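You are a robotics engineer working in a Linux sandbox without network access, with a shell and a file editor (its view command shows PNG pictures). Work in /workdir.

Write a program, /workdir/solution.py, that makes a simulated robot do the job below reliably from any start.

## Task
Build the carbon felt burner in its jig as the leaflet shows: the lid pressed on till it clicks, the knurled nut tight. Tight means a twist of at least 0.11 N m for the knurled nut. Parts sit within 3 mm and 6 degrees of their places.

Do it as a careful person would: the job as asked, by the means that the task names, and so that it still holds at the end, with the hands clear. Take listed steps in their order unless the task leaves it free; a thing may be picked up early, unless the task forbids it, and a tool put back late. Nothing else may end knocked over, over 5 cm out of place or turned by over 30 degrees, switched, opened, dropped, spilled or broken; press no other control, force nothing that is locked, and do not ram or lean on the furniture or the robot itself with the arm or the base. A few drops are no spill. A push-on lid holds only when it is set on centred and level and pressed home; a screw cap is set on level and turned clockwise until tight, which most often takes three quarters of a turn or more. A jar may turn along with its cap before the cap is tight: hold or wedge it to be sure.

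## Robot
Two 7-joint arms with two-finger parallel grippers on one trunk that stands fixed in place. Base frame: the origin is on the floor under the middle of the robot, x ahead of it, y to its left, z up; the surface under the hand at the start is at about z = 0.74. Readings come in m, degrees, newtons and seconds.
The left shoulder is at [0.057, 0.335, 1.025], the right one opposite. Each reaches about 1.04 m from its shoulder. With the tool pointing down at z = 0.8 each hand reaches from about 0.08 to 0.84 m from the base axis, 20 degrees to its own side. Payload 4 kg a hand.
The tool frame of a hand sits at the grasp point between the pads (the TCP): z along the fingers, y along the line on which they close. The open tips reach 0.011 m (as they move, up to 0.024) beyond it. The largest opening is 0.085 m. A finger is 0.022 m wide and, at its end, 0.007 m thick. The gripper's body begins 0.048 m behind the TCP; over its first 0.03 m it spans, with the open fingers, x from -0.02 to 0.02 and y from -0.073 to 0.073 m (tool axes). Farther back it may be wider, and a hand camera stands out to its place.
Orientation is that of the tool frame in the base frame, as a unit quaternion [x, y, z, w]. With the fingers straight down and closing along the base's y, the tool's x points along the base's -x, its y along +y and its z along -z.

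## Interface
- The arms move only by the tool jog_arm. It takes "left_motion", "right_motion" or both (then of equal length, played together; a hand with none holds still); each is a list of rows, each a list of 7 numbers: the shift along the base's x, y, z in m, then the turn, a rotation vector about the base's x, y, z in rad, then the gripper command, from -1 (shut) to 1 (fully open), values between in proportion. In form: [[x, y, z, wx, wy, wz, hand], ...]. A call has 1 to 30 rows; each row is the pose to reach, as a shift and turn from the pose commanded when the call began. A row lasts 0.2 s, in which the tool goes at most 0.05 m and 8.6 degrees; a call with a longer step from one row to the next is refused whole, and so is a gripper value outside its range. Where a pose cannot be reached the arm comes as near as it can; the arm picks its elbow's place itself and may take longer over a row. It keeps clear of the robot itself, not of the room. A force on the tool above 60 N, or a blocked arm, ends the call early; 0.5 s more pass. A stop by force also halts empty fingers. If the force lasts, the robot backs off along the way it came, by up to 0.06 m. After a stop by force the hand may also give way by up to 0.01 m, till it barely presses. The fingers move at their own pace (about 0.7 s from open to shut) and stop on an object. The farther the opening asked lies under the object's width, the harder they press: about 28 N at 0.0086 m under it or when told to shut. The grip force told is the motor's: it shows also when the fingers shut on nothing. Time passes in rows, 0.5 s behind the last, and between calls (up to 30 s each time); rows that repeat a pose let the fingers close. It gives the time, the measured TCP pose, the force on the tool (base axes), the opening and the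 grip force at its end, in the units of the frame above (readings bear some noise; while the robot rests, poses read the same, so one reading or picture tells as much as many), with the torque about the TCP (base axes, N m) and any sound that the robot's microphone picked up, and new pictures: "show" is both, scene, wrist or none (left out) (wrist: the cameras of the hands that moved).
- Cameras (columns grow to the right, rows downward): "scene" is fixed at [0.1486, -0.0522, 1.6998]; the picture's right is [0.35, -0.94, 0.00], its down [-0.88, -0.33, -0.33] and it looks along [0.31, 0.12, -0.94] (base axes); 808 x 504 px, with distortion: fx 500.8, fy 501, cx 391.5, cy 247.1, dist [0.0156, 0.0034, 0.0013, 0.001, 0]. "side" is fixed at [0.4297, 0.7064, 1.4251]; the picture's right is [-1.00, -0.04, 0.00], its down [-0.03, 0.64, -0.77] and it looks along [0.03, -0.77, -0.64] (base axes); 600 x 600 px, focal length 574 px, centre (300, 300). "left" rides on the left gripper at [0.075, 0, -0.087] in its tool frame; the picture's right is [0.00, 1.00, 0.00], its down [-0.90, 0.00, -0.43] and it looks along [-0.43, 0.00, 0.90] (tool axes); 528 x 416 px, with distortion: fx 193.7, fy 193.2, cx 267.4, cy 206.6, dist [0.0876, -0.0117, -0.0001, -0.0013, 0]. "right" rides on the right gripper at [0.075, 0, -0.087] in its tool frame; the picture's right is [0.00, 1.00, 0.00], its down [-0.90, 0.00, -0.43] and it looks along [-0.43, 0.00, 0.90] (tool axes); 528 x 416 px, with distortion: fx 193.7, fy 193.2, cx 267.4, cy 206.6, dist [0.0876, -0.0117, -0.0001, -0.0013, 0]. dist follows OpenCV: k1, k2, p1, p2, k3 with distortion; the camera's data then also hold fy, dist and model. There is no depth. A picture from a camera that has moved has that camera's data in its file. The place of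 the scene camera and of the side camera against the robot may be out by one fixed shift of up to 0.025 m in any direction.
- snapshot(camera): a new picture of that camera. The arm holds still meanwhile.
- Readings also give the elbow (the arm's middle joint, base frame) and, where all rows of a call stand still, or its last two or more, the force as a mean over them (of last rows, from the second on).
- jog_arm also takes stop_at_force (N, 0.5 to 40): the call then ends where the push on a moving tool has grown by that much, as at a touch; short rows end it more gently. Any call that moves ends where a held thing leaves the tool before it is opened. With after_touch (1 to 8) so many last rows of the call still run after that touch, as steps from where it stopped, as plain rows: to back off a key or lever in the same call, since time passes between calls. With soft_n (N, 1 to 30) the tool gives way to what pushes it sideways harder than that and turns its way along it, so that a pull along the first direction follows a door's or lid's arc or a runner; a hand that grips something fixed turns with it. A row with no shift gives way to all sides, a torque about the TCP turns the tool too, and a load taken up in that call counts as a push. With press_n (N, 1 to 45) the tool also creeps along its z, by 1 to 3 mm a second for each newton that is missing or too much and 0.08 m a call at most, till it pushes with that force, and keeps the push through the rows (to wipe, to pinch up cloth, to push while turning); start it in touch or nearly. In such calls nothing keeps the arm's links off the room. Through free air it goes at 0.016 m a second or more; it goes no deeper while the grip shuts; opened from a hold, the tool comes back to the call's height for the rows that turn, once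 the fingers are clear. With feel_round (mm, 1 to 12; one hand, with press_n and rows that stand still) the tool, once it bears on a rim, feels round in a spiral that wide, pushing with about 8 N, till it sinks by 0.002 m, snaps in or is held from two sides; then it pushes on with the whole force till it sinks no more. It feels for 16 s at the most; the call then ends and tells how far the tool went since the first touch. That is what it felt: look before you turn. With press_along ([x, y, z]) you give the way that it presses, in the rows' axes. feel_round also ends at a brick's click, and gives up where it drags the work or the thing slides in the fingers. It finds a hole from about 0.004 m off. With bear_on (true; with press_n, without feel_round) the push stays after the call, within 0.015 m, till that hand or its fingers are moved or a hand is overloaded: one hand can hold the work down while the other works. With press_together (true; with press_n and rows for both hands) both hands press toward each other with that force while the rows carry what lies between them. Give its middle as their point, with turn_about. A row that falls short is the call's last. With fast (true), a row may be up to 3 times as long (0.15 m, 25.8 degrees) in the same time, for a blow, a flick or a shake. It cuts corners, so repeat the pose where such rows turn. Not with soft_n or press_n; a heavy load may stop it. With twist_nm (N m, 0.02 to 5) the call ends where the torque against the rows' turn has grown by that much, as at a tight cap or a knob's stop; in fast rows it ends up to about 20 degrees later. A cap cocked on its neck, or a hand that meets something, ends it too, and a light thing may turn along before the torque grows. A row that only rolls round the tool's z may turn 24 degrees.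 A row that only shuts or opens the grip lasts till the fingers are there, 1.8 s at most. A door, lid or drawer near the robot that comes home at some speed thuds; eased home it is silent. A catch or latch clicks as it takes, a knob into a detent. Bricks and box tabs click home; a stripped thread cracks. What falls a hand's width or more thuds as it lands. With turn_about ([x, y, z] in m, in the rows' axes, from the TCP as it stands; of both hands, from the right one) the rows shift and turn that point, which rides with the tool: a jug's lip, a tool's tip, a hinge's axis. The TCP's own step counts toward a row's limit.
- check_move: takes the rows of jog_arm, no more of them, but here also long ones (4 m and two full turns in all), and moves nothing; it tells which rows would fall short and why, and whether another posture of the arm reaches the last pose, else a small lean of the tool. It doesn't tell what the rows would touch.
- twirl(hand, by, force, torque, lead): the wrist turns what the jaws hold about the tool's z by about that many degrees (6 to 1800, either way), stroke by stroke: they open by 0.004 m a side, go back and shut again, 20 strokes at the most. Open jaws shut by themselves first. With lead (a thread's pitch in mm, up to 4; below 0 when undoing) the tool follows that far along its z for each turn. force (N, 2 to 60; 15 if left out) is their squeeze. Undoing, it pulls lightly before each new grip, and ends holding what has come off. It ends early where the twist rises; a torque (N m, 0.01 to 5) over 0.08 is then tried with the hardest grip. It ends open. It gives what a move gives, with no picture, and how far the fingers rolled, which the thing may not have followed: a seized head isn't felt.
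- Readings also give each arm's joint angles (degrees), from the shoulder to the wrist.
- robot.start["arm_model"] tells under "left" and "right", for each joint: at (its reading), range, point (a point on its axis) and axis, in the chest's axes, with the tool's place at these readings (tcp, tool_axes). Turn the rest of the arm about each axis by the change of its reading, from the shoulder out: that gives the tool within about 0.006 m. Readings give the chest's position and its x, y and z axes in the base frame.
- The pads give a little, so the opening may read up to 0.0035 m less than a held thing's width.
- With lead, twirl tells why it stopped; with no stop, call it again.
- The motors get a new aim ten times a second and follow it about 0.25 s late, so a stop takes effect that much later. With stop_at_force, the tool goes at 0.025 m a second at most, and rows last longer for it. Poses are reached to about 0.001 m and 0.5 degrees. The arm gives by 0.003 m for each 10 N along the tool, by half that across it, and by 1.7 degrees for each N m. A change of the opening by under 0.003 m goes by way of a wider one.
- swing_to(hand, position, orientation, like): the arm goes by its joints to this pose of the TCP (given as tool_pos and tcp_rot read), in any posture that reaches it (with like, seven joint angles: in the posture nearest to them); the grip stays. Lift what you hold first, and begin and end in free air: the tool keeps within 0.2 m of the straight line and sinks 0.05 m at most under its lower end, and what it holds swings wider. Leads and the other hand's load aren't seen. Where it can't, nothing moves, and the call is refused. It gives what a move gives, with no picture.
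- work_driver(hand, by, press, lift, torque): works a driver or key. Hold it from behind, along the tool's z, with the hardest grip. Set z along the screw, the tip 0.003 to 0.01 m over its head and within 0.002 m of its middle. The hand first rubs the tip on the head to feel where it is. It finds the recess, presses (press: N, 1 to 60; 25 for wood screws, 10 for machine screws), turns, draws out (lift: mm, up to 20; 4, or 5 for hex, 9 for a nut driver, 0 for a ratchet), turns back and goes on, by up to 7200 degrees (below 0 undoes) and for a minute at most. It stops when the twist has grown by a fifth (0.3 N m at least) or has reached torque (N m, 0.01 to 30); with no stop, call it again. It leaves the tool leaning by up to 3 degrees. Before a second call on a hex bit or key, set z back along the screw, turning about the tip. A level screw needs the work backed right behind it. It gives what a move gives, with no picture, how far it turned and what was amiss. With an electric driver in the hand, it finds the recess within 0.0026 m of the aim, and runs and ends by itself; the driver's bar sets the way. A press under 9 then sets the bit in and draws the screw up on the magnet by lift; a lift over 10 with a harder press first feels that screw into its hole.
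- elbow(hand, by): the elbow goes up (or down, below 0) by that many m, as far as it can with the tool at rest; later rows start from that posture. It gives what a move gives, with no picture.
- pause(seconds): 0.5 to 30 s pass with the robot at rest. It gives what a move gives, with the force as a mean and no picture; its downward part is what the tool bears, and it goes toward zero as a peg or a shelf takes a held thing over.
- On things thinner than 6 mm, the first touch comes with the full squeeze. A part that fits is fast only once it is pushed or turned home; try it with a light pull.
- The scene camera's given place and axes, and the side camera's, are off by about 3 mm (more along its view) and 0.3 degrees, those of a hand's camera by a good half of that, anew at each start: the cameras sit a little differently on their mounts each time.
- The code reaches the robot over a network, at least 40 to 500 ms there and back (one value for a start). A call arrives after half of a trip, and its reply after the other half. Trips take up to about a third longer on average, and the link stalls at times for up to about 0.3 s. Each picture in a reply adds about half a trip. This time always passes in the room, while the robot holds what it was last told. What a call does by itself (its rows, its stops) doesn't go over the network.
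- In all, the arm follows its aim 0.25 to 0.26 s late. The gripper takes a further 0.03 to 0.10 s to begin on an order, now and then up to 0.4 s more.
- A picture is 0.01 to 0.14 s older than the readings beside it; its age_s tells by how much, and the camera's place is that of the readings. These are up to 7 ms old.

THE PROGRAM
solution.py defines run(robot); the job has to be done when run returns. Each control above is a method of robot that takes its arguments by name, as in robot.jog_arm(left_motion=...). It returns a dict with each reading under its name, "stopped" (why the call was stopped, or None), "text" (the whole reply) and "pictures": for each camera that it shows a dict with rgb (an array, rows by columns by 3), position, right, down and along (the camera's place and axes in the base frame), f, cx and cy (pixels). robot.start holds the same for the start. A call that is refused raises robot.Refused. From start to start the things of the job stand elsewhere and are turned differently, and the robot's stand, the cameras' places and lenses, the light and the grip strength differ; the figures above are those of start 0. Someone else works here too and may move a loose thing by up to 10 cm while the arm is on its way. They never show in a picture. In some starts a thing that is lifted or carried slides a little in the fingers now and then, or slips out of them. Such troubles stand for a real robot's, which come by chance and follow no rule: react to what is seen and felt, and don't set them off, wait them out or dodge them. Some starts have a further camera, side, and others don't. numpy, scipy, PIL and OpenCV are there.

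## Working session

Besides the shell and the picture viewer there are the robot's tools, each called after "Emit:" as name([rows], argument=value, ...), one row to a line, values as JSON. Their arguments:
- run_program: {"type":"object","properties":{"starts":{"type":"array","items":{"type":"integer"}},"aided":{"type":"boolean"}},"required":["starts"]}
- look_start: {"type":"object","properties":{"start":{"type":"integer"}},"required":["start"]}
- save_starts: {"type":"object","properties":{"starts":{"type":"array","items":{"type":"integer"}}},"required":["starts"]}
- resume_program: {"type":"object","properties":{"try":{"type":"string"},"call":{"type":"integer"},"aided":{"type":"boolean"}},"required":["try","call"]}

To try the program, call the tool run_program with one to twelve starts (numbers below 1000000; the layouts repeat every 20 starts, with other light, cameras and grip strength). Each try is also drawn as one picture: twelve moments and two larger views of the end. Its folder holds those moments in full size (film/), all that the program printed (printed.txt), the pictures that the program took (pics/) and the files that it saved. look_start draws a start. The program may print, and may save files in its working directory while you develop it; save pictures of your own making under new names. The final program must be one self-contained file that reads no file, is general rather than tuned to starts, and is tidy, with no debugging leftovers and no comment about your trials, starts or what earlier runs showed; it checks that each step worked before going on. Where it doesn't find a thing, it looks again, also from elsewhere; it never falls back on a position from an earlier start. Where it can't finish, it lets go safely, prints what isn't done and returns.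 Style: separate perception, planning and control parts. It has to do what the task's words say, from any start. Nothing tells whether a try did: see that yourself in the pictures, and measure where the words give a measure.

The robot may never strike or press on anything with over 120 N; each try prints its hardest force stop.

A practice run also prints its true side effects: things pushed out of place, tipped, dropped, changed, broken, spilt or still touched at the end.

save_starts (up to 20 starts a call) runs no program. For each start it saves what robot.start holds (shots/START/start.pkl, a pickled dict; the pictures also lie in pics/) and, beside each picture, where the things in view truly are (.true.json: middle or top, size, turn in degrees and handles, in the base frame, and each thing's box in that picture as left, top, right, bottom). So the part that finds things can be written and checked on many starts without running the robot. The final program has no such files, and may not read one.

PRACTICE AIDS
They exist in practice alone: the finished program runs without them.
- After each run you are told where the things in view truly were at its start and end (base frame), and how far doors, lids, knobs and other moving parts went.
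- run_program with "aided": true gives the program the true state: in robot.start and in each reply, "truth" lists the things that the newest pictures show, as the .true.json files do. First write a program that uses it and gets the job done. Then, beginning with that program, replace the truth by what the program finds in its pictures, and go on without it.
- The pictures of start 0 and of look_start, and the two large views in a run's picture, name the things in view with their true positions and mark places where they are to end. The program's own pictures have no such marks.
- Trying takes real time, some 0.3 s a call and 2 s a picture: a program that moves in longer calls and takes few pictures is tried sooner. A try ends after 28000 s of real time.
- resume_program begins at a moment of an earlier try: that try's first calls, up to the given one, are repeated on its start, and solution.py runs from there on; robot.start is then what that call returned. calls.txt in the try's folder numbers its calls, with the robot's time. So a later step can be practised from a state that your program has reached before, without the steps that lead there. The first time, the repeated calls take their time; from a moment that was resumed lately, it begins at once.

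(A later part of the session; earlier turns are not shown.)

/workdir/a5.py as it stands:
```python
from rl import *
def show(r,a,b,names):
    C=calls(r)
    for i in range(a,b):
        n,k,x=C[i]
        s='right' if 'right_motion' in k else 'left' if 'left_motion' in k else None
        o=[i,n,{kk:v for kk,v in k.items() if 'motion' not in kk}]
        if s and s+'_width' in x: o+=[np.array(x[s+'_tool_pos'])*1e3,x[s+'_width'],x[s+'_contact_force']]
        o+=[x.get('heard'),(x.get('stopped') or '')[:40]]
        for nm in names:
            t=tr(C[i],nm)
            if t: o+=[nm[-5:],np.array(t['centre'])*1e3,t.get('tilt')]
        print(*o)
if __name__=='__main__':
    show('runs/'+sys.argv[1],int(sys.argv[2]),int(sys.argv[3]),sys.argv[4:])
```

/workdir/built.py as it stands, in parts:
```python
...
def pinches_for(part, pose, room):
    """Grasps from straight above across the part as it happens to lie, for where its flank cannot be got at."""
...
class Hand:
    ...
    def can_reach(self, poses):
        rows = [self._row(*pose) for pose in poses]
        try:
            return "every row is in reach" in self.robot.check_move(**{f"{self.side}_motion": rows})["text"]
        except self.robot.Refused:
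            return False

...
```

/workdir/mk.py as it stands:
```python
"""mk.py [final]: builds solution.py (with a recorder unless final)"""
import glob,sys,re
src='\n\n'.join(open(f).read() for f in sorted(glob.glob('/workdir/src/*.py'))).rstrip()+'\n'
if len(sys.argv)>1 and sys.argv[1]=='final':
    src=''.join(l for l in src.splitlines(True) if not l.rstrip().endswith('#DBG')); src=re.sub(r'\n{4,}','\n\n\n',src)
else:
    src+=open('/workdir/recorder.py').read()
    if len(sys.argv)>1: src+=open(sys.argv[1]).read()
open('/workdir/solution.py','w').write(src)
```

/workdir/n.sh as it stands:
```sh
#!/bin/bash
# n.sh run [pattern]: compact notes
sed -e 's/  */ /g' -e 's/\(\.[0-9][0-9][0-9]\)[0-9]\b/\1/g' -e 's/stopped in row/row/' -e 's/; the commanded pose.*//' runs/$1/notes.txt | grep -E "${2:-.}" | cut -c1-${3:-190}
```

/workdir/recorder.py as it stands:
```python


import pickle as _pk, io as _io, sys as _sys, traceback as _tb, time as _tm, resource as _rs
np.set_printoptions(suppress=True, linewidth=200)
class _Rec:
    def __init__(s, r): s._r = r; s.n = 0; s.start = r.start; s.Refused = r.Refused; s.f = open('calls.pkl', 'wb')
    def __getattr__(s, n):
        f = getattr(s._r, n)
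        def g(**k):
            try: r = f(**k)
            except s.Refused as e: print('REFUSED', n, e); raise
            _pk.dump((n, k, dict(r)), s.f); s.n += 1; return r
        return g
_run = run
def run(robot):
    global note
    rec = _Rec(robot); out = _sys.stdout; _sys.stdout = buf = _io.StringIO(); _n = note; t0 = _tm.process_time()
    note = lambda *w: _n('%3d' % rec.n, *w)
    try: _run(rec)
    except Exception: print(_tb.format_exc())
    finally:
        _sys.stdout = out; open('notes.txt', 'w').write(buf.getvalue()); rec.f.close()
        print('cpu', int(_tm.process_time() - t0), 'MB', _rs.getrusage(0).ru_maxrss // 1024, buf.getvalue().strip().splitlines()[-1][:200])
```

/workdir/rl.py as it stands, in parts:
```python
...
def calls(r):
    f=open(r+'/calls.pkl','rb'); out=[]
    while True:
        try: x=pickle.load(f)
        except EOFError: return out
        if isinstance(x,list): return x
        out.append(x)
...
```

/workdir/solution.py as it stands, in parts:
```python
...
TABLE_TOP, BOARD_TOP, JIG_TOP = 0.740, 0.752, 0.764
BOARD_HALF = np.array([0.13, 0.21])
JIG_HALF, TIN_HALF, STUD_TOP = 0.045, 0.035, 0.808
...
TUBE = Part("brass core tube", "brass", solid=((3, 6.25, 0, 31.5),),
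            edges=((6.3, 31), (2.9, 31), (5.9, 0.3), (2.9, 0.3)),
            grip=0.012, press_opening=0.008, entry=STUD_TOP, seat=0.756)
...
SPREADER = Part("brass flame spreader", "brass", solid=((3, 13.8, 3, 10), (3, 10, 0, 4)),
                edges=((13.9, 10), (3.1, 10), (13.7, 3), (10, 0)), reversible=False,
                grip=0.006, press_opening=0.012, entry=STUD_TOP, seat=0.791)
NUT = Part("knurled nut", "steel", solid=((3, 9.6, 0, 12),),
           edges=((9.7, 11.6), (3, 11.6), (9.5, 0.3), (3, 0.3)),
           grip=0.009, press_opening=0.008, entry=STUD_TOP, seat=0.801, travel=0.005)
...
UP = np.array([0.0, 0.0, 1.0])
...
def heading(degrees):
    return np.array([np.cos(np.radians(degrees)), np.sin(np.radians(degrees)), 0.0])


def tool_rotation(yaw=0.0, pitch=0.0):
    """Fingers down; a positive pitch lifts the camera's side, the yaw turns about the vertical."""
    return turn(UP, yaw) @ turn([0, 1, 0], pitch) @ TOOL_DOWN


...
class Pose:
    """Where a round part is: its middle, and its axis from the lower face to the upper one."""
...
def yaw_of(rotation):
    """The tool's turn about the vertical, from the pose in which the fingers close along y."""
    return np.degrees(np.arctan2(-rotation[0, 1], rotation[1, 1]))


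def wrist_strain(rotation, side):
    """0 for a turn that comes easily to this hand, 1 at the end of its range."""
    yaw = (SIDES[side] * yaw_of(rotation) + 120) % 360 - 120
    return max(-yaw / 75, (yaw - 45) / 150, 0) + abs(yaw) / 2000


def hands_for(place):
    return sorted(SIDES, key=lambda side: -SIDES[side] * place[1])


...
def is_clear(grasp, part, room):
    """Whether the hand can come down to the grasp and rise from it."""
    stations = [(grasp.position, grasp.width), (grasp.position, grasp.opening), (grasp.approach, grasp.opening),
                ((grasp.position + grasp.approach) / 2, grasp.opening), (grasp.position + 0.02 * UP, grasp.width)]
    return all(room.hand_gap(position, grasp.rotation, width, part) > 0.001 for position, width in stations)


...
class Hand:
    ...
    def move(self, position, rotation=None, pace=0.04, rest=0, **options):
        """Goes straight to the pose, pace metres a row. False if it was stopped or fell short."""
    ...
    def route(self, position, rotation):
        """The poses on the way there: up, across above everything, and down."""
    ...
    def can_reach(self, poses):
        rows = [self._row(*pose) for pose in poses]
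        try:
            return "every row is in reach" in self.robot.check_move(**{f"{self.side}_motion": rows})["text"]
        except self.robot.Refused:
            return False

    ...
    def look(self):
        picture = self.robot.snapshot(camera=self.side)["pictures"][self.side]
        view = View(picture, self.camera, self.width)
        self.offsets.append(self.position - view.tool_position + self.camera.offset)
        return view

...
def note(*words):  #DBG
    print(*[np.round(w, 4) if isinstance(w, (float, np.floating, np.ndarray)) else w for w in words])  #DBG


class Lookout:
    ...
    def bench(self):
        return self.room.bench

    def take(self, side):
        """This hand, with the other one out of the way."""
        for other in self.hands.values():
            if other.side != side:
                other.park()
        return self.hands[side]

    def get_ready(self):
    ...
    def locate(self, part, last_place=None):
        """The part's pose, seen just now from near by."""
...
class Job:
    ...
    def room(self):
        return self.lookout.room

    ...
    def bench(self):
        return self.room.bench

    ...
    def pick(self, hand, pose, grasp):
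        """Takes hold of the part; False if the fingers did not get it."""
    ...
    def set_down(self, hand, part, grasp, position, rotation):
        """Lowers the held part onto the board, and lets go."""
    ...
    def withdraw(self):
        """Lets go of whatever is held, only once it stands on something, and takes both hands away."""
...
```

```bash
cd /workdir && cat > x_edge.py <<'EOF'

def _run(robot):
    job = Job(robot); job.lookout.get_ready(); note('READY'); room, bench = job.room, job.bench
    rng = np.random.default_rng(int(abs(bench.tin[0]) * 1e7))
    def truth(part):
        for h in job.hands.values():
            if not h.parked: h.look(); return [(t['centre'], t['yaw'], t['tilt']) for t in h.reply.get('truth') or [] if t['name'] == part.name]
    def safely(f, *a):
        try: return f(*a)
        except Dropped as e: note('DROPPED'); room.loose.pop(a[0], None); job.lookout.upper_ends.pop(a[0], None); return e.args[0]
    def restore(part, last=None):
        job.lookout.misses.clear()
        for attempt in range(7):
            pose = job.lookout.locate(part, last); note('SEEN', part.name, int(pose.tilt), truth(part))
            if pose.tilt < 1: return
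            last = safely(job.stand_up, part, pose)
    def to_edge(part, pose):
        for _ in range(60):
            jig = rng.random() < 0.4; k = rng.integers(4); n = heading(90 * k + bench.yaw); t = np.cross(UP, n)
            ang = rng.choice([45, 60, 75, 90, 90]) if part is NUT else rng.choice([60, 70, 80, 90]); a = heading(90 * k + bench.yaw + ang * rng.choice([-1, 1]))
            foot = bench.tin + n * JIG_HALF + t * rng.uniform(-.02, .02) + BOARD_TOP * UP if jig else bench.board + n * BOARD_HALF[k % 2] + t * rng.uniform(-.1, .1) + TABLE_TOP * UP
            target = Pose(foot + n * (0.001 + abs(a @ n) * part.height / 2 + abs(a @ t) * part.radius) + part.radius * UP, a)
            if min(np.linalg.norm(s.pose.centre - target.centre) - p.radius for p, s in room.loose.items() if p is not part) < 0.04: continue
            for g in sorted(pinches_for(part, target, room), key=lambda g: g.cost):
                side = hands_for(g.position)[0]
                if wrist_strain(g.rotation, side) > .8 or not is_clear(g, part, room): continue
                for sign in (1, -1):
                    yaw = yaw_of(g.rotation) + np.degrees(np.arctan2(sign * pose.axis[1], sign * pose.axis[0]) - np.arctan2(a[1], a[0]))
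                    r = tool_rotation(yaw); first = replace(g, position=pose.centre - r @ g.held.centre, rotation=r)
                    if wrist_strain(r, side) > .8 or not is_clear(first, part, room): continue
                    hand = job.lookout.take(side)
                    if not hand.can_reach(hand.route(first.position, r) + [(g.position + 0.1 * UP, tool_rotation(60 * hand.sign)), (g.position, g.rotation)]): continue
                    note('STAGE', part.name, 'jig' if jig else 'board', ang, target.centre, g.width)
                    if job.pick(hand, pose, first):
                        hand.move(hand.aim + 0.02 * UP, pace=0.006); job.set_down(hand, part, first, g.position, g.rotation)
                    note('STAGED', truth(part)); return
        note('NO STAGE')
    for part in PLAN:
        last = None
        restore(part)
        for attempt in range(3):
            pose = job.lookout.locate(part, last)
            if part.flat and truth(part)[0][2] > 170 or not part.flat and abs(pose.tilt - 90) < 5: break
            last = safely(job.stand_up, part, Pose(pose.centre, -pose.axis)); note('TIPPED', part.name, truth(part))
        if not part.flat and abs(pose.tilt - 90) < 5: last = safely(to_edge, part, pose)
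        job.lookout.upper_ends.pop(part, None)
        restore(part, last); note('DONE', part.name)
    job.withdraw(); note('END')
PLAN = (SPREADER, NUT, TUBE)
EOF
python3 mk.py x_edge.py && python3 -c "import ast;ast.parse(open('solution.py').read())"
```

```text
(no output)
```

Emit:
run_program(starts=[242,243,245,248,249,252,253,254], aided=true)

```text
start 242: the program ran to its end; ended at 528 s after 311 calls; force stops 0; side effects: none; picture: runs/038_start242/film.png
truly, at the start (base frame, m): brass core tube middle [0.614, 0.124, 0.756], turned -51.0 degrees; carbon felt coil middle [0.518, 0.156, 0.764], turned 157.0 degrees; drilled inner wall middle [0.299, -0.08, 0.758], turned 125.0 degrees; white wick ring middle [0.51, -0.219, 0.76], turned 98.0 degrees; gauze cover middle [0.616, 0.029, 0.744], turned 95.0 degrees; brass flame spreader middle [0.323, 0.004, 0.757], turned -40.0 degrees; brown burner lid middle [0.552, -0.108, 0.762], turned 30.0 degrees; knurled nut middle [0.323, -0.19, 0.758], turned 21.0 degrees; burner tin middle [0.475, 0.0, 0.78], turned -90.0 degrees; felt burner project board middle [0.445, 0.0, 0.752], turned -90.0 degrees; red lead middle [0.584, 0.46, 0.743]; felt burner leaflet middle [0.755, -0.11, 0.873], turned -91.0 degrees; red plug middle [0.702, 0.43, 0.746], turned -90.0 degrees; red plug middle [0.702, 0.49, 0.746], turned -90.0 degrees
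truly, at the end (base frame, m): brass core tube middle [0.614, 0.124, 0.756], turned -51.0 degrees; carbon felt coil middle [0.518, 0.156, 0.764], turned 157.0 degrees; drilled inner wall middle [0.299, -0.08, 0.758], turned 125.0 degrees; white wick ring middle [0.51, -0.219, 0.76], turned 98.0 degrees; gauze cover middle [0.616, 0.029, 0.744], turned 95.0 degrees; brass flame spreader middle [0.449, 0.116, 0.765], turned -179.0 degrees; brown burner lid middle [0.552, -0.108, 0.762], turned 30.0 degrees; knurled nut middle [0.323, -0.19, 0.758], turned 21.0 degrees; burner tin middle [0.475, 0.0, 0.78], turned -90.0 degrees; felt burner project board middle [0.445, 0.0, 0.752], turned -90.0 degrees; felt burner leaflet middle [0.755, -0.11, 0.873], turned -91.0 degrees; red lead middle [0.584, 0.46, 0.743]
cpu 192 MB 292 <run_path>.Trouble: the brass flame spreader was not found anywhere that the fingers can get it

start 243: the program ran to its end; ended at 854 s after 484 calls; force stops 0; side effects: none; picture: runs/038_start243/film.png
truly, at the start (base frame, m): brass core tube middle [0.279, 0.217, 0.768], turned -107.0 degrees; carbon felt coil middle [0.512, 0.084, 0.764], turned -175.0 degrees; drilled inner wall middle [0.291, 0.131, 0.764], turned 81.0 degrees; white wick ring middle [0.501, 0.225, 0.763], turned -40.0 degrees; gauze cover middle [0.388, 0.137, 0.756], turned -20.0 degrees; brass flame spreader middle [0.447, -0.142, 0.757], turned 118.0 degrees; brown burner lid middle [0.307, -0.055, 0.762], turned -158.0 degrees; knurled nut middle [0.384, 0.188, 0.758], turned -96.0 degrees; burner tin middle [0.425, 0.05, 0.78], turned -90.0 degrees; felt burner project board middle [0.395, 0.05, 0.752], turned -90.0 degrees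; red lead middle [0.534, 0.51, 0.743]; red plug middle [0.652, 0.48, 0.746], turned -90.0 degrees; felt burner leaflet middle [0.7, 0.005, 0.873], turned -101.0 degrees; red plug middle [0.652, 0.54, 0.746], turned -90.0 degrees; grey lead middle [0.534, 0.65, 0.742]
truly, at the end (base frame, m): brass core tube middle [0.394, -0.1, 0.768], turned 88.0 degrees; carbon felt coil middle [0.512, 0.084, 0.764], turned -175.0 degrees; drilled inner wall middle [0.291, 0.131, 0.764], turned 81.0 degrees; white wick ring middle [0.501, 0.225, 0.763], turned -40.0 degrees; gauze cover middle [0.388, 0.137, 0.756], turned -20.0 degrees; brass flame spreader middle [0.462, -0.129, 0.757], turned 120.0 degrees; brown burner lid middle [0.307, -0.055, 0.762], turned -158.0 degrees; knurled nut middle [0.463, -0.056, 0.758], turned 91.0 degrees; red lead middle [0.534, 0.51, 0.743]; red plug middle [0.652, 0.48, 0.746], turned -90.0 degrees
cpu 108 MB 287 484 END

start 245: the program ran to its end; ended at 695 s after 547 calls; force stops 0; side effects: none; picture: runs/038_start245/film.png
truly, at the start (base frame, m): brass core tube middle [0.361, 0.066, 0.768], turned -89.0 degrees; carbon felt coil middle [0.401, 0.056, 0.764], turned 66.0 degrees; drilled inner wall middle [0.571, 0.268, 0.758], turned -154.0 degrees; white wick ring middle [0.452, 0.311, 0.751], turned 44.0 degrees; gauze cover middle [0.379, -0.251, 0.744], turned -137.0 degrees; brass flame spreader middle [0.282, 0.211, 0.745], turned -44.0 degrees; brown burner lid middle [0.608, 0.121, 0.75], turned 27.0 degrees; knurled nut middle [0.322, 0.06, 0.758], turned -156.0 degrees; burner tin middle [0.475, 0.05, 0.78], turned -90.0 degrees; felt burner project board middle [0.445, 0.05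, 0.752], turned -90.0 degrees; felt burner leaflet middle [0.808, 0.037, 0.873], turned -95.0 degrees; red lead middle [0.584, 0.51, 0.743]
truly, at the end (base frame, m): brass core tube middle [0.411, -0.115, 0.768], turned -100.0 degrees; carbon felt coil middle [0.401, 0.056, 0.764], turned 66.0 degrees; drilled inner wall middle [0.571, 0.268, 0.758], turned -154.0 degrees; white wick ring middle [0.452, 0.311, 0.751], turned 44.0 degrees; gauze cover middle [0.379, -0.251, 0.744], turned -137.0 degrees; brass flame spreader middle [0.282, 0.211, 0.745], turned -44.0 degrees; brown burner lid middle [0.608, 0.121, 0.75], turned 27.0 degrees; knurled nut middle [0.481, -0.117, 0.758], turned -26.0 degrees; red lead middle [0.584, 0.51, 0.743]
cpu 143 MB 294 547 END

start 248: the program ran to its end; ended at 678 s after 439 calls; force stops 0; side effects: none; picture: runs/038_start248/film.png
truly, at the start (base frame, m): brass core tube middle [0.345, 0.272, 0.756], turned -107.0 degrees; carbon felt coil middle [0.503, -0.017, 0.764], turned 73.0 degrees; drilled inner wall middle [0.331, 0.226, 0.764], turned -49.0 degrees; white wick ring middle [0.421, -0.059, 0.763], turned -112.0 degrees; gauze cover middle [0.39, -0.23, 0.744], turned -8.0 degrees; brass flame spreader middle [0.353, -0.158, 0.757], turned -46.0 degrees; brown burner lid middle [0.52, -0.1, 0.762], turned 158.0 degrees; knurled nut middle [0.562, 0.069, 0.746], turned 28.0 degrees; burner tin middle [0.425, 0.05, 0.78], turned -90.0 degrees; red lead middle [0.534, 0.51, 0.743]; felt burner project board middle [0.395, 0.05, 0.752], turned -90.0 degrees; red plug middle [0.652, 0.48, 0.746], turned -90.0 degrees; red plug middle [0.652, 0.54, 0.746], turned -90.0 degrees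; felt burner leaflet middle [0.742, 0.083, 0.873], turned -81.0 degrees; grey lead middle [0.534, 0.65, 0.742]
truly, at the end (base frame, m): brass core tube middle [0.328, -0.055, 0.768], turned -18.0 degrees; carbon felt coil middle [0.503, -0.017, 0.764], turned 73.0 degrees; drilled inner wall middle [0.331, 0.226, 0.764], turned -49.0 degrees; white wick ring middle [0.421, -0.059, 0.763], turned -112.0 degrees; gauze cover middle [0.39, -0.23, 0.744], turned -8.0 degrees; brass flame spreader middle [0.355, -0.125, 0.757], turned -76.0 degrees; brown burner lid middle [0.52, -0.1, 0.762], turned 158.0 degrees; knurled nut middle [0.457, 0.155, 0.758], turned 161.0 degrees; red lead middle [0.534, 0.51, 0.743]; red plug middle [0.652, 0.48, 0.746], turned -90.0 degrees
cpu 108 MB 294 439 END

start 249: the program ran to its end; ended at 1045 s after 653 calls; force stops 0; side effects: none; picture: runs/038_start249/film.png
truly, at the start (base frame, m): brass core tube middle [0.544, -0.111, 0.746], turned -90.0 degrees; carbon felt coil middle [0.407, -0.138, 0.764], turned -173.0 degrees; drilled inner wall middle [0.243, -0.052, 0.752], turned -97.0 degrees; white wick ring middle [0.515, -0.213, 0.763], turned 24.0 degrees; gauze cover middle [0.434, -0.353, 0.744], turned -53.0 degrees; brass flame spreader middle [0.522, -0.033, 0.757], turned -31.0 degrees; brown burner lid middle [0.459, 0.139, 0.762], turned 179.0 degrees; knurled nut middle [0.293, 0.059, 0.758], turned 60.0 degrees; felt burner leaflet middle [0.687, -0.111, 0.873], turned -90.0 degrees; burner tin middle [0.425, -0.05, 0.78], turned -90.0 degrees; felt burner project board middle [0.395, -0.05, 0.752], turned -90.0 degrees; yellow match box middle [0.845, -0.425, 0.748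], turned -75.0 degrees; tin of stove black middle [0.81, -0.525, 0.755], turned -71.0 degrees; cork sanding block middle [0.715, -0.62, 0.756], turned -67.0 degrees; red lead middle [0.534, 0.41, 0.743]
truly, at the end (base frame, m): brass core tube middle [0.48, 0.055, 0.768], turned 88.0 degrees; carbon felt coil middle [0.407, -0.138, 0.764], turned -173.0 degrees; drilled inner wall middle [0.243, -0.052, 0.752], turned -97.0 degrees; white wick ring middle [0.515, -0.213, 0.763], turned 24.0 degrees; gauze cover middle [0.434, -0.353, 0.744], turned -53.0 degrees; brass flame spreader middle [0.522, -0.033, 0.757], turned -31.0 degrees; brown burner lid middle [0.459, 0.139, 0.762], turned 179.0 degrees; knurled nut middle [0.41, 0.054, 0.758], turned 128.0 degrees; red lead middle [0.534, 0.41, 0.743]; grey lead middle [0.534, 0.55, 0.742]; red plug middle [0.652, 0.38, 0.746], turned -90.0 degrees; red plug middle [0.652, 0.44, 0.746], turned -90.0 degrees
cpu 158 MB 292 653 END

start 252: the program ran to its end; ended at 623 s after 547 calls; force stops 0; side effects: none; picture: runs/038_start252/film.png
truly, at the start (base frame, m): brass core tube middle [0.515, 0.1, 0.768], turned -1.0 degrees; carbon felt coil middle [0.605, 0.044, 0.752], turned 162.0 degrees; drilled inner wall middle [0.591, -0.112, 0.758], turned 46.0 degrees; white wick ring middle [0.335, -0.046, 0.763], turned -75.0 degrees; gauze cover middle [0.359, 0.054, 0.756], turned 68.0 degrees; brass flame spreader middle [0.449, 0.083, 0.757], turned -102.0 degrees; brown burner lid middle [0.406, -0.273, 0.75], turned 162.0 degrees; knurled nut middle [0.603, -0.038, 0.746], turned -57.0 degrees; burner tin middle [0.475, 0.0, 0.78], turned -90.0 degrees; felt burner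 project board middle [0.445, 0.0, 0.752], turned -90.0 degrees; felt burner leaflet middle [0.785, -0.065, 0.873], turned -82.0 degrees; cork sanding block middle [0.765, -0.57, 0.756], turned -67.0 degrees; tin of stove black middle [0.86, -0.475, 0.755], turned -71.0 degrees; yellow match box middle [0.895, -0.375, 0.748], turned -75.0 degrees
truly, at the end (base frame, m): brass core tube middle [0.511, 0.119, 0.768], turned 161.0 degrees; carbon felt coil middle [0.605, 0.044, 0.752], turned 162.0 degrees; drilled inner wall middle [0.591, -0.112, 0.758], turned 46.0 degrees; white wick ring middle [0.335, -0.046, 0.763], turned -75.0 degrees; gauze cover middle [0.359, 0.054, 0.756], turned 68.0 degrees; brass flame spreader middle [0.449, 0.083, 0.757], turned -102.0 degrees; brown burner lid middle [0.406, -0.273, 0.75], turned 162.0 degrees; knurled nut middle [0.463, 0.167, 0.758], turned 175.0 degrees; red lead middle [0.584, 0.46, 0.743]
cpu 123 MB 290 547 END

start 253: the program ran to its end; ended at 716 s after 480 calls; force stops 0; side effects: none; picture: runs/038_start253/film.png
truly, at the start (base frame, m): brass core tube middle [0.253, 0.019, 0.756], turned 72.0 degrees; carbon felt coil middle [0.267, -0.111, 0.764], turned 99.0 degrees; drilled inner wall middle [0.538, 0.108, 0.759], turned 96.0 degrees; white wick ring middle [0.393, 0.235, 0.751], turned 30.0 degrees; gauze cover middle [0.471, -0.246, 0.744], turned -49.0 degrees; brass flame spreader middle [0.287, 0.126, 0.757], turned -57.0 degrees; brown burner lid middle [0.292, -0.255, 0.75], turned 123.0 degrees; knurled nut middle [0.227, 0.07, 0.746], turned -49.0 degrees; burner tin middle [0.425, 0.0, 0.78], turned -90.0 degrees; felt burner project board middle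 [0.395, 0.0, 0.752], turned -90.0 degrees; felt burner leaflet middle [0.754, -0.031, 0.873], turned -74.0 degrees
truly, at the end (base frame, m): brass core tube middle [0.253, 0.019, 0.756], turned 72.0 degrees; carbon felt coil middle [0.267, -0.111, 0.764], turned 99.0 degrees; drilled inner wall middle [0.538, 0.108, 0.759], turned 96.0 degrees; white wick ring middle [0.393, 0.235, 0.751], turned 30.0 degrees; gauze cover middle [0.471, -0.246, 0.744], turned -49.0 degrees; brass flame spreader middle [0.438, 0.128, 0.757], turned -63.0 degrees; brown burner lid middle [0.292, -0.255, 0.75], turned 123.0 degrees; knurled nut middle [0.227, 0.07, 0.746], turned -49.0 degrees; burner tin middle [0.425, 0.0, 0.78], turned -90.0 degrees; felt burner project board middle [0.395, 0.0, 0.752], turned -90.0 degrees; felt burner leaflet middle [0.754, -0.031, 0.873], turned -74.0 degrees
cpu 214 MB 301 <run_path>.Trouble: the brass flame spreader was not found anywhere that the fingers can get it

start 254: the program ran to its end; ended at 798 s after 482 calls; force stops 0; side effects: none; picture: runs/038_start254/film.png
truly, at the start (base frame, m): brass core tube middle [0.594, 0.079, 0.756], turned -66.0 degrees; carbon felt coil middle [0.552, 0.111, 0.764], turned -144.0 degrees; drilled inner wall middle [0.598, 0.167, 0.752], turned -166.0 degrees; white wick ring middle [0.475, 0.352, 0.751], turned -75.0 degrees; gauze cover middle [0.312, -0.061, 0.755], turned 140.0 degrees; brass flame spreader middle [0.353, 0.02, 0.757], turned -23.0 degrees; brown burner lid middle [0.508, -0.148, 0.75], turned -39.0 degrees; knurled nut middle [0.436, -0.052, 0.758], turned -79.0 degrees; burner tin middle [0.475, 0.1, 0.78], turned -90.0 degrees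; felt burner project board middle [0.445, 0.1, 0.752], turned -90.0 degrees; felt burner leaflet middle [0.793, 0.104, 0.873], turned -77.0 degrees; red lead middle [0.584, 0.56, 0.743]
truly, at the end (base frame, m): brass core tube middle [0.359, 0.115, 0.768], turned -88.0 degrees; carbon felt coil middle [0.552, 0.111, 0.764], turned -144.0 degrees; drilled inner wall middle [0.598, 0.167, 0.752], turned -166.0 degrees; white wick ring middle [0.475, 0.352, 0.751], turned -75.0 degrees; gauze cover middle [0.311, -0.061, 0.755], turned 141.0 degrees; brass flame spreader middle [0.489, 0.231, 0.757], turned -95.0 degrees; brown burner lid middle [0.508, -0.148, 0.75], turned -39.0 degrees; knurled nut middle [0.409, 0.205, 0.758], turned 126.0 degrees; red lead middle [0.584, 0.56, 0.743]; burner tin middle [0.475, 0.1, 0.78], turned -90.0 degrees
cpu 115 MB 298 482 END
```

```bash
cd /workdir; for s in 242 253 243; do echo == $s; ./n.sh 038_start$s 'SEEN|TIPPED|STAGE|DROP|FAIL|DONE|grasp|Trouble' 170 | sed -e 's/np.float64//; s/np.int64//; s/brass flame //; s/knurled //; s/brass core //' | head -34; done
```

```text
== 242
 65 SEEN spreader 0 [([0.323, 0.004, 0.757], -40.0, 0)]
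 76 grasp left yaw 0 tilt 48 cost 18.22 held [0.009 0. 0.021] [0.743 0. 0.669] ((12.925156480154572), (72))
 92 TIPPED spreader [([0.446, 0.133, 0.757], -60.0, 180)]
135 SEEN spreader 180 [([0.446, 0.133, 0.757], -60.0, 180)]
138 grasp left yaw -60 tilt 48 cost 18.22 held [0.009 0. 0.021] [0.743 0. 0.669] ((12.925156480154572), (72))
 restore(part, last); note('DONE', part.name)
 pose = job.lookout.locate(part, last); note('SEEN', part.name, int(pose.tilt), truth(part))
 raise Trouble(f"the {part.name} was not found anywhere that the fingers can get it")
<run_path>.Trouble: the spreader was not found anywhere that the fingers can get it
== 253
 65 SEEN spreader 0 [([0.287, 0.126, 0.757], -57.0, 0)]
 77 grasp left yaw 9 tilt 47 cost 18.22 held [0.009 0. 0.021] [0.743 0. 0.669] ((12.925156480154572), (72))
 93 TIPPED spreader [([0.438, 0.128, 0.757], -63.0, 180)]
135 SEEN spreader 180 [([0.438, 0.128, 0.757], -63.0, 180)]
206 SEEN spreader 180 [([0.438, 0.128, 0.757], -63.0, 180)]
276 SEEN spreader 180 [([0.438, 0.128, 0.757], -63.0, 180)]
 restore(part, last); note('DONE', part.name)
 pose = job.lookout.locate(part, last); note('SEEN', part.name, int(pose.tilt), truth(part))
 raise Trouble(f"the {part.name} was not found anywhere that the fingers can get it")
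<run_path>.Trouble: the spreader was not found anywhere that the fingers can get it
== 243
 63 SEEN spreader 0 [([0.447, -0.142, 0.757], 118.0, 0)]
 77 grasp right yaw -140 tilt 47 cost 18.22 held [0.009 0. 0.021] [0.743 0. 0.669] ((12.925156480154572), (72))
 94 TIPPED spreader [([0.464, -0.128, 0.757], -162.0, 180)]
137 SEEN spreader 180 [([0.464, -0.128, 0.757], -162.0, 180)]
141 grasp right yaw -129 tilt 47 cost 18.22 held [0.009 0. 0.021] [0.743 0. 0.669] ((12.925156480154572), (72))
166 SEEN spreader 0 [([0.462, -0.129, 0.757], 120.0, 0)]
166 DONE spreader
177 SEEN nut 0 [([0.384, 0.188, 0.758], -96.0, 0)]
187 grasp left yaw 0 tilt 54 cost 12.38 held [-0.008 0. 0.023] [-0.809 0. 0.587] ((8.9), (-24))
202 TIPPED nut [([0.409, 0.217, 0.762], -91.0, 90)]
226 STAGE nut board 90 [ 0.325 -0.170 0.749] 0.012
240 STAGED [([0.325, -0.171, 0.75], -90.0, 90)]
261 SEEN nut 90 [([0.325, -0.171, 0.75], -90.0, 90)]
263 grasp right yaw -90 tilt 0 cost 0.6 held [0.006 0. 0.020] [ 0. -1. 0.] ((7.300000000000007), (0))
298 SEEN nut 90 [([0.462, -0.056, 0.762], 0.0, 90)]
300 grasp right yaw -88 tilt 54 cost 5.29 held [-0.004 0. 0.023] [-0.587 0. -0.809 ] ((2.160512868405318), (-21))
324 SEEN nut 0 [([0.463, -0.056, 0.758], 91.0, 0)]
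324 DONE nut
335 SEEN tube 0 [([0.279, 0.217, 0.768], -107.0, 0)]
345 grasp left yaw 0 tilt 54 cost 9.47 held [-0.004 0. 0.026] [-0.809 0. 0.587] ((8.400000000000002), (-30))
360 TIPPED tube [([0.463, 0.156, 0.758], -90.0, 90)]
384 STAGE tube jig 60 [ 0.407 -0.009 0.758] 0.033
398 STAGED [([0.407, -0.009, 0.758], -60.0, 90)]
419 SEEN tube 90 [([0.407, -0.009, 0.758], -60.0, 90)]
421 grasp right yaw -90 tilt 0 cost 3.76 held [0.002 0. 0.020] [-0.510 -0.859 0. ] ((7.1058766876162025), (-6))
456 SEEN tube 90 [([0.394, -0.102, 0.758], 30.0, 90)]
458 grasp right yaw -60 tilt 54 cost 5.51 held [-0.002 0. 0.030] [-0.587 0. -0.809 ] ((0.6000003904896493), (-36))
481 SEEN tube 0 [([0.394, -0.1, 0.768], 88.0, 0)]
481 DONE tube
```

```bash
cd /workdir && for s in 245 248 249 252 254; do echo == $s; ./n.sh 038_start$s 'SEEN|TIPPED|STAGE|DROP|FAIL|grasp|Trouble' 170 | sed -E -e 's/np.float64//; s/np.int64//; s/brass flame //; s/knurled //; s/brass core //' -e 's/ grasp (left|right) yaw -?[0-9]+ tilt ([0-9]+) cost ([0-9.]+).*/ g\2\/\3/' -e 's/\[\(\[[^]]*\], -?[0-9.]+, ([0-9]+)\)\]/(\1)/' -e 's/^ ?[0-9]+ //' | tr '\n' ';' | cut -c1-1200; echo; done
```

```text
== 245
SEEN spreader 0 (0);TIPPED spreader None;TIPPED spreader None;TIPPED spreader None;SEEN spreader 0 (0);SEEN nut 0 (0);g36/11.88;TIPPED nut (90);STAGE nut board 90 [ 0.303 -0.047 0.749] 0.012;STAGED (90);SEEN nut 90 (90);g0/0.8;SEEN nut 89 (90);g8/4.23;SEEN nut 0 (0);SEEN tube 0 (0);g53/9.47;TIPPED tube (90);STAGE tube board 60 [ 0.380 -0.174 0.746] 0.033;DROPPED;SEEN tube 90 (90);g0/0.58;SEEN tube 89 (90);g26/5.56;SEEN tube 0 (180);

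== 248
SEEN spreader 0 (0);g47/18.22;TIPPED spreader (180);SEEN spreader 180 (180);g48/18.22;SEEN spreader 0 (0);SEEN nut 0 (0);g53/12.38;TIPPED nut (90);STAGE nut board 90 [0.535 0.034 0.749] 0.012;STAGED (90);SEEN nut 88 (90);g0/0.73;SEEN nut 88 (90);g7/5.69;SEEN nut 0 (0);SEEN tube 0 (0);g53/9.47;TIPPED tube (90);STAGE tube board 60 [0.539 0.083 0.746] 0.033;STAGED (90);SEEN tube 89 (90);g53/6.61;SEEN tube 0 (180);

== 249
SEEN spreader 0 (0);TIPPED spreader None;TIPPED spreader None;TIPPED spreader None;SEEN spreader 0 (0);SEEN nut 0 (0);g53/12.38;PICK FAILED [0.307 0.058 0.778] [0.306 0.058 0.778 ] [ 0.4 -0.9 -0.3];TIPPED nut (0);g53/12.38;TIPPED nut (90);STAGE nut jig 90 [0.425 0.005 0.761] 0.012;STAGED (90);SEEN nut 89 (90);g0/0.6;SEEN nut 90 (90);g9/4.23;SEEN nut 0 (180);SEEN tube 90 (90);g0/7.54;SEEN tube 90 (90);g45/5.64;SEEN tube 0 (0);g26/9.48;TIPPED tube (90);STAGE tube board 80 [0.362 0.169 0.746] 0.031;STAGED (90);SEEN tube 90 (90);g0/2.1;SEEN tube 90 (90);g45/5.64;SEEN tube 0 (180);

== 252
SEEN spreader 0 (0);TIPPED spreader None;TIPPED spreader None;TIPPED spreader None;SEEN spreader 0 (0);SEEN nut 0 (180);g18/13.22;TIPPED nut (90);STAGE nut jig 75 [0.418 0.016 0.761] 0.012;STAGED (90);SEEN nut 89 (90);g0/1.0;SEEN nut 89 (90);g8/4.23;SEEN nut 0 (180);SEEN tube 0 (0);g53/9.47;TIPPED tube (90);STAGE tube board 80 [0.454 0.219 0.746] 0.031;STAGED (90);SEEN tube 90 (90);g0/0.83;SEEN tube 90 (90);g54/5.51;SEEN tube 0 (0);

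== 254
SEEN spreader 0 (0);g48/18.22;TIPPED spreader (180);SEEN spreader 180 (180);g47/18.22;SEEN spreader 0 (0);SEEN nut 0 (0);g53/12.38;TIPPED nut (90);STAGE nut jig 75 [0.417 0.111 0.761] 0.012;STAGED (90);SEEN nut 89 (90);g0/1.0;SEEN nut 90 (90);g54/5.29;SEEN nut 0 (0);SEEN tube 0 (0);g35/9.74;TIPPED tube (90);STAGE tube board 70 [0.380 0.321 0.746] 0.033;STAGED (90);SEEN tube 89 (90);g0/2.44;SEEN tube 90 (90);g54/5.51;SEEN tube 0 (180);
```

```bash
cd /workdir; ./n.sh 038_start242 . 170 | sed -n '/^ *13[58] /,$p' | head -24; python3 a5.py 038_start242 143 154 "brass flame spreader" | cut -c1-200; cat > b10.py <<'EOF'
from rl import *
for r,a,b in (('245',60,140),('249',60,140),('252',60,140),('253',135,200)):
    C=calls('runs/038_start'+r); ch=[c for c in C[a:b] if c[0]=='check_move']
    print(r,len(ch)); 
    for c in ch[:3]+ch[-1:]: print('   ',list(c[1])[0],len(list(c[1].values())[0]),c[2]['text'][:330].replace('\n',' | '))
EOF
python3 b10.py
```

```text
135 SEEN brass flame spreader 180 [([0.446, 0.133, 0.757], -60.0, 180)]
138 grasp left yaw -60 tilt 48 cost 18.22 held [0.009 0. 0.021] [0.743 0. 0.669] (np.float64(12.925156480154572), np.int64(72))
145 closed 0.026 [ 0. -0.2 3.4] 29.2
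152 set down at [ 0.523 -1.015 0.579] [-0.2 -0.2 0.1] 0.026
163 close brass flame spreader [0.449 0.113 0.765] [-0.022 0.999 -0. ] 0.8
175 close brass flame spreader [0.449 0.113 0.765 ] [-0.017 0.999 -0. ] 0.75
182 search brown burner lid [ 0.552 -0.109 0.762] 0 1.38
182 search carbon felt coil [0.517 0.155 0.763] 0 1.36
182 search knurled nut [ 0.321 -0.196 0.761] 89 1.38
182 search white wick ring [ 0.507 -0.216 0.761] 28 1.24
182 search gauze cover [0.616 0.029 0.744] 0 0.98
182 search brass core tube [0.613 0.123 0.755] 0 1.09
182 search drilled inner wall [ 0.285 -0.088 0.762] 75 0.88
182 search brass flame spreader [0.449 0.113 0.765] 90 0.67
189 close brass flame spreader [0.449 0.113 0.765] [ 0.005 1. -0. ] 0.79
201 close brass flame spreader [0.449 0.113 0.765] [-0.011 0.999 -0. ] 0.76
221 search brown burner lid [ 0.552 -0.108 0.762] 0 1.41
221 search white wick ring [ 0.509 -0.219 0.759] 23 1.36
221 search carbon felt coil [0.518 0.155 0.763] 0 1.39
221 search knurled nut [ 0.323 -0.189 0.757] 0 1.25
221 search drilled inner wall [ 0.299 -0.080 0.757] 23 1.11
221 search brass core tube [0.613 0.123 0.755] 0 1.18
221 search gauze cover [0.616 0.028 0.744] 0 0.98
221 search brass flame spreader [0.449 0.113 0.765] 90 0.83
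143 jog_arm {} [440.5 141.5 779.2] 0.0262 [0.7, 0.4, 3.8] None  eader [445. 133. 757.] 180
144 jog_arm {} [440.5 141.5 779.2] 0.0262 [0.0, -0.2, 3.4] None  eader [445. 133. 757.] 180
145 jog_arm {} [441.5 141.6 798.6] 0.0262 [-0.7, -0.3, 0.2] None  eader [446. 133. 776.] 180
146 jog_arm {} [442.4 141.7 866. ] 0.0262 [-0.1, -0.6, -0.6] None  eader [447. 133. 844.] 180
147 jog_arm {} [443.  141.6 865.2] 0.0262 [-0.3, 0.3, 0.2] None  eader [438. 133. 843.] 132
148 jog_arm {} [445.3 142.2 865.4] 0.0262 [-0.6, 1.0, -1.2] None  eader [445. 118. 868.] 60
149 jog_arm {} [445.7 143.  803.7] 0.0262 [1.0, -0.2, -0.3] None  eader [446. 119. 806.] 60
150 jog_arm {'stop_at_force': 3} [446.3 142.7 780.4] 0.0262 [-0.2, 0.3, -0.6] None  eader [446. 119. 783.] 60
151 jog_arm {'stop_at_force': 2.5} [445.5 142.  774.9] 0.0262 [-0.2, -0.2, 0.1] None  eader [446. 118. 777.] 60
152 jog_arm {} [445.4 142.  774.9] 0.0416 [-0.6, 0.2, 0.2] None  eader [449. 116. 765.] 90
153 jog_arm {} [444.9 178.8 787.3] 0.0416 [-0.2, -0.5, 1.0] None  eader [449. 116. 765.] 90
245 55
    left_motion 5 every row is in reach
    left_motion 5 every row is in reach
    left_motion 5 every row is in reach
    left_motion 6 every row is in reach
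249 57
    right_motion 5 every row is in reach
    right_motion 5 every row is in reach
    right_motion 5 every row is in reach
    right_motion 5 every row is in reach
252 52
    right_motion 5 right hand would fall short: row 2, 3, 4, 5 (row 2: the arm would meet the other arm; short by 0.07 m and 10.0 degrees; no clear posture reaches the last pose from here; it does with the tool turned by [30.0, 0.0, 0.0] degrees about the base axes)
    left_motion 5 every row is in reach
    left_motion 5 every row is in reach
    left_motion 5 every row is in reach
253 48
    left_motion 5 left hand would fall short: row 2, 3 (row 2: joint 6 at its end (1 is at the shoulder); short by 0.003 m and 4.0 degrees; another posture of the arm reaches the last pose)
    right_motion 5 right hand would fall short: row 2, 3, 4, 5 (row 2: the arm would meet the other arm; short by 0.116 m and 18.0 degrees; no clear posture reaches the last pose from here)
    right_motion 5 right hand would fall short: row 2, 3, 4, 5 (row 2: joint 6 at its end (1 is at the shoulder); short by 0.125 m and 22.0 degrees; no clear posture reaches the last pose from here)
    right_motion 6 every row is in reach
```

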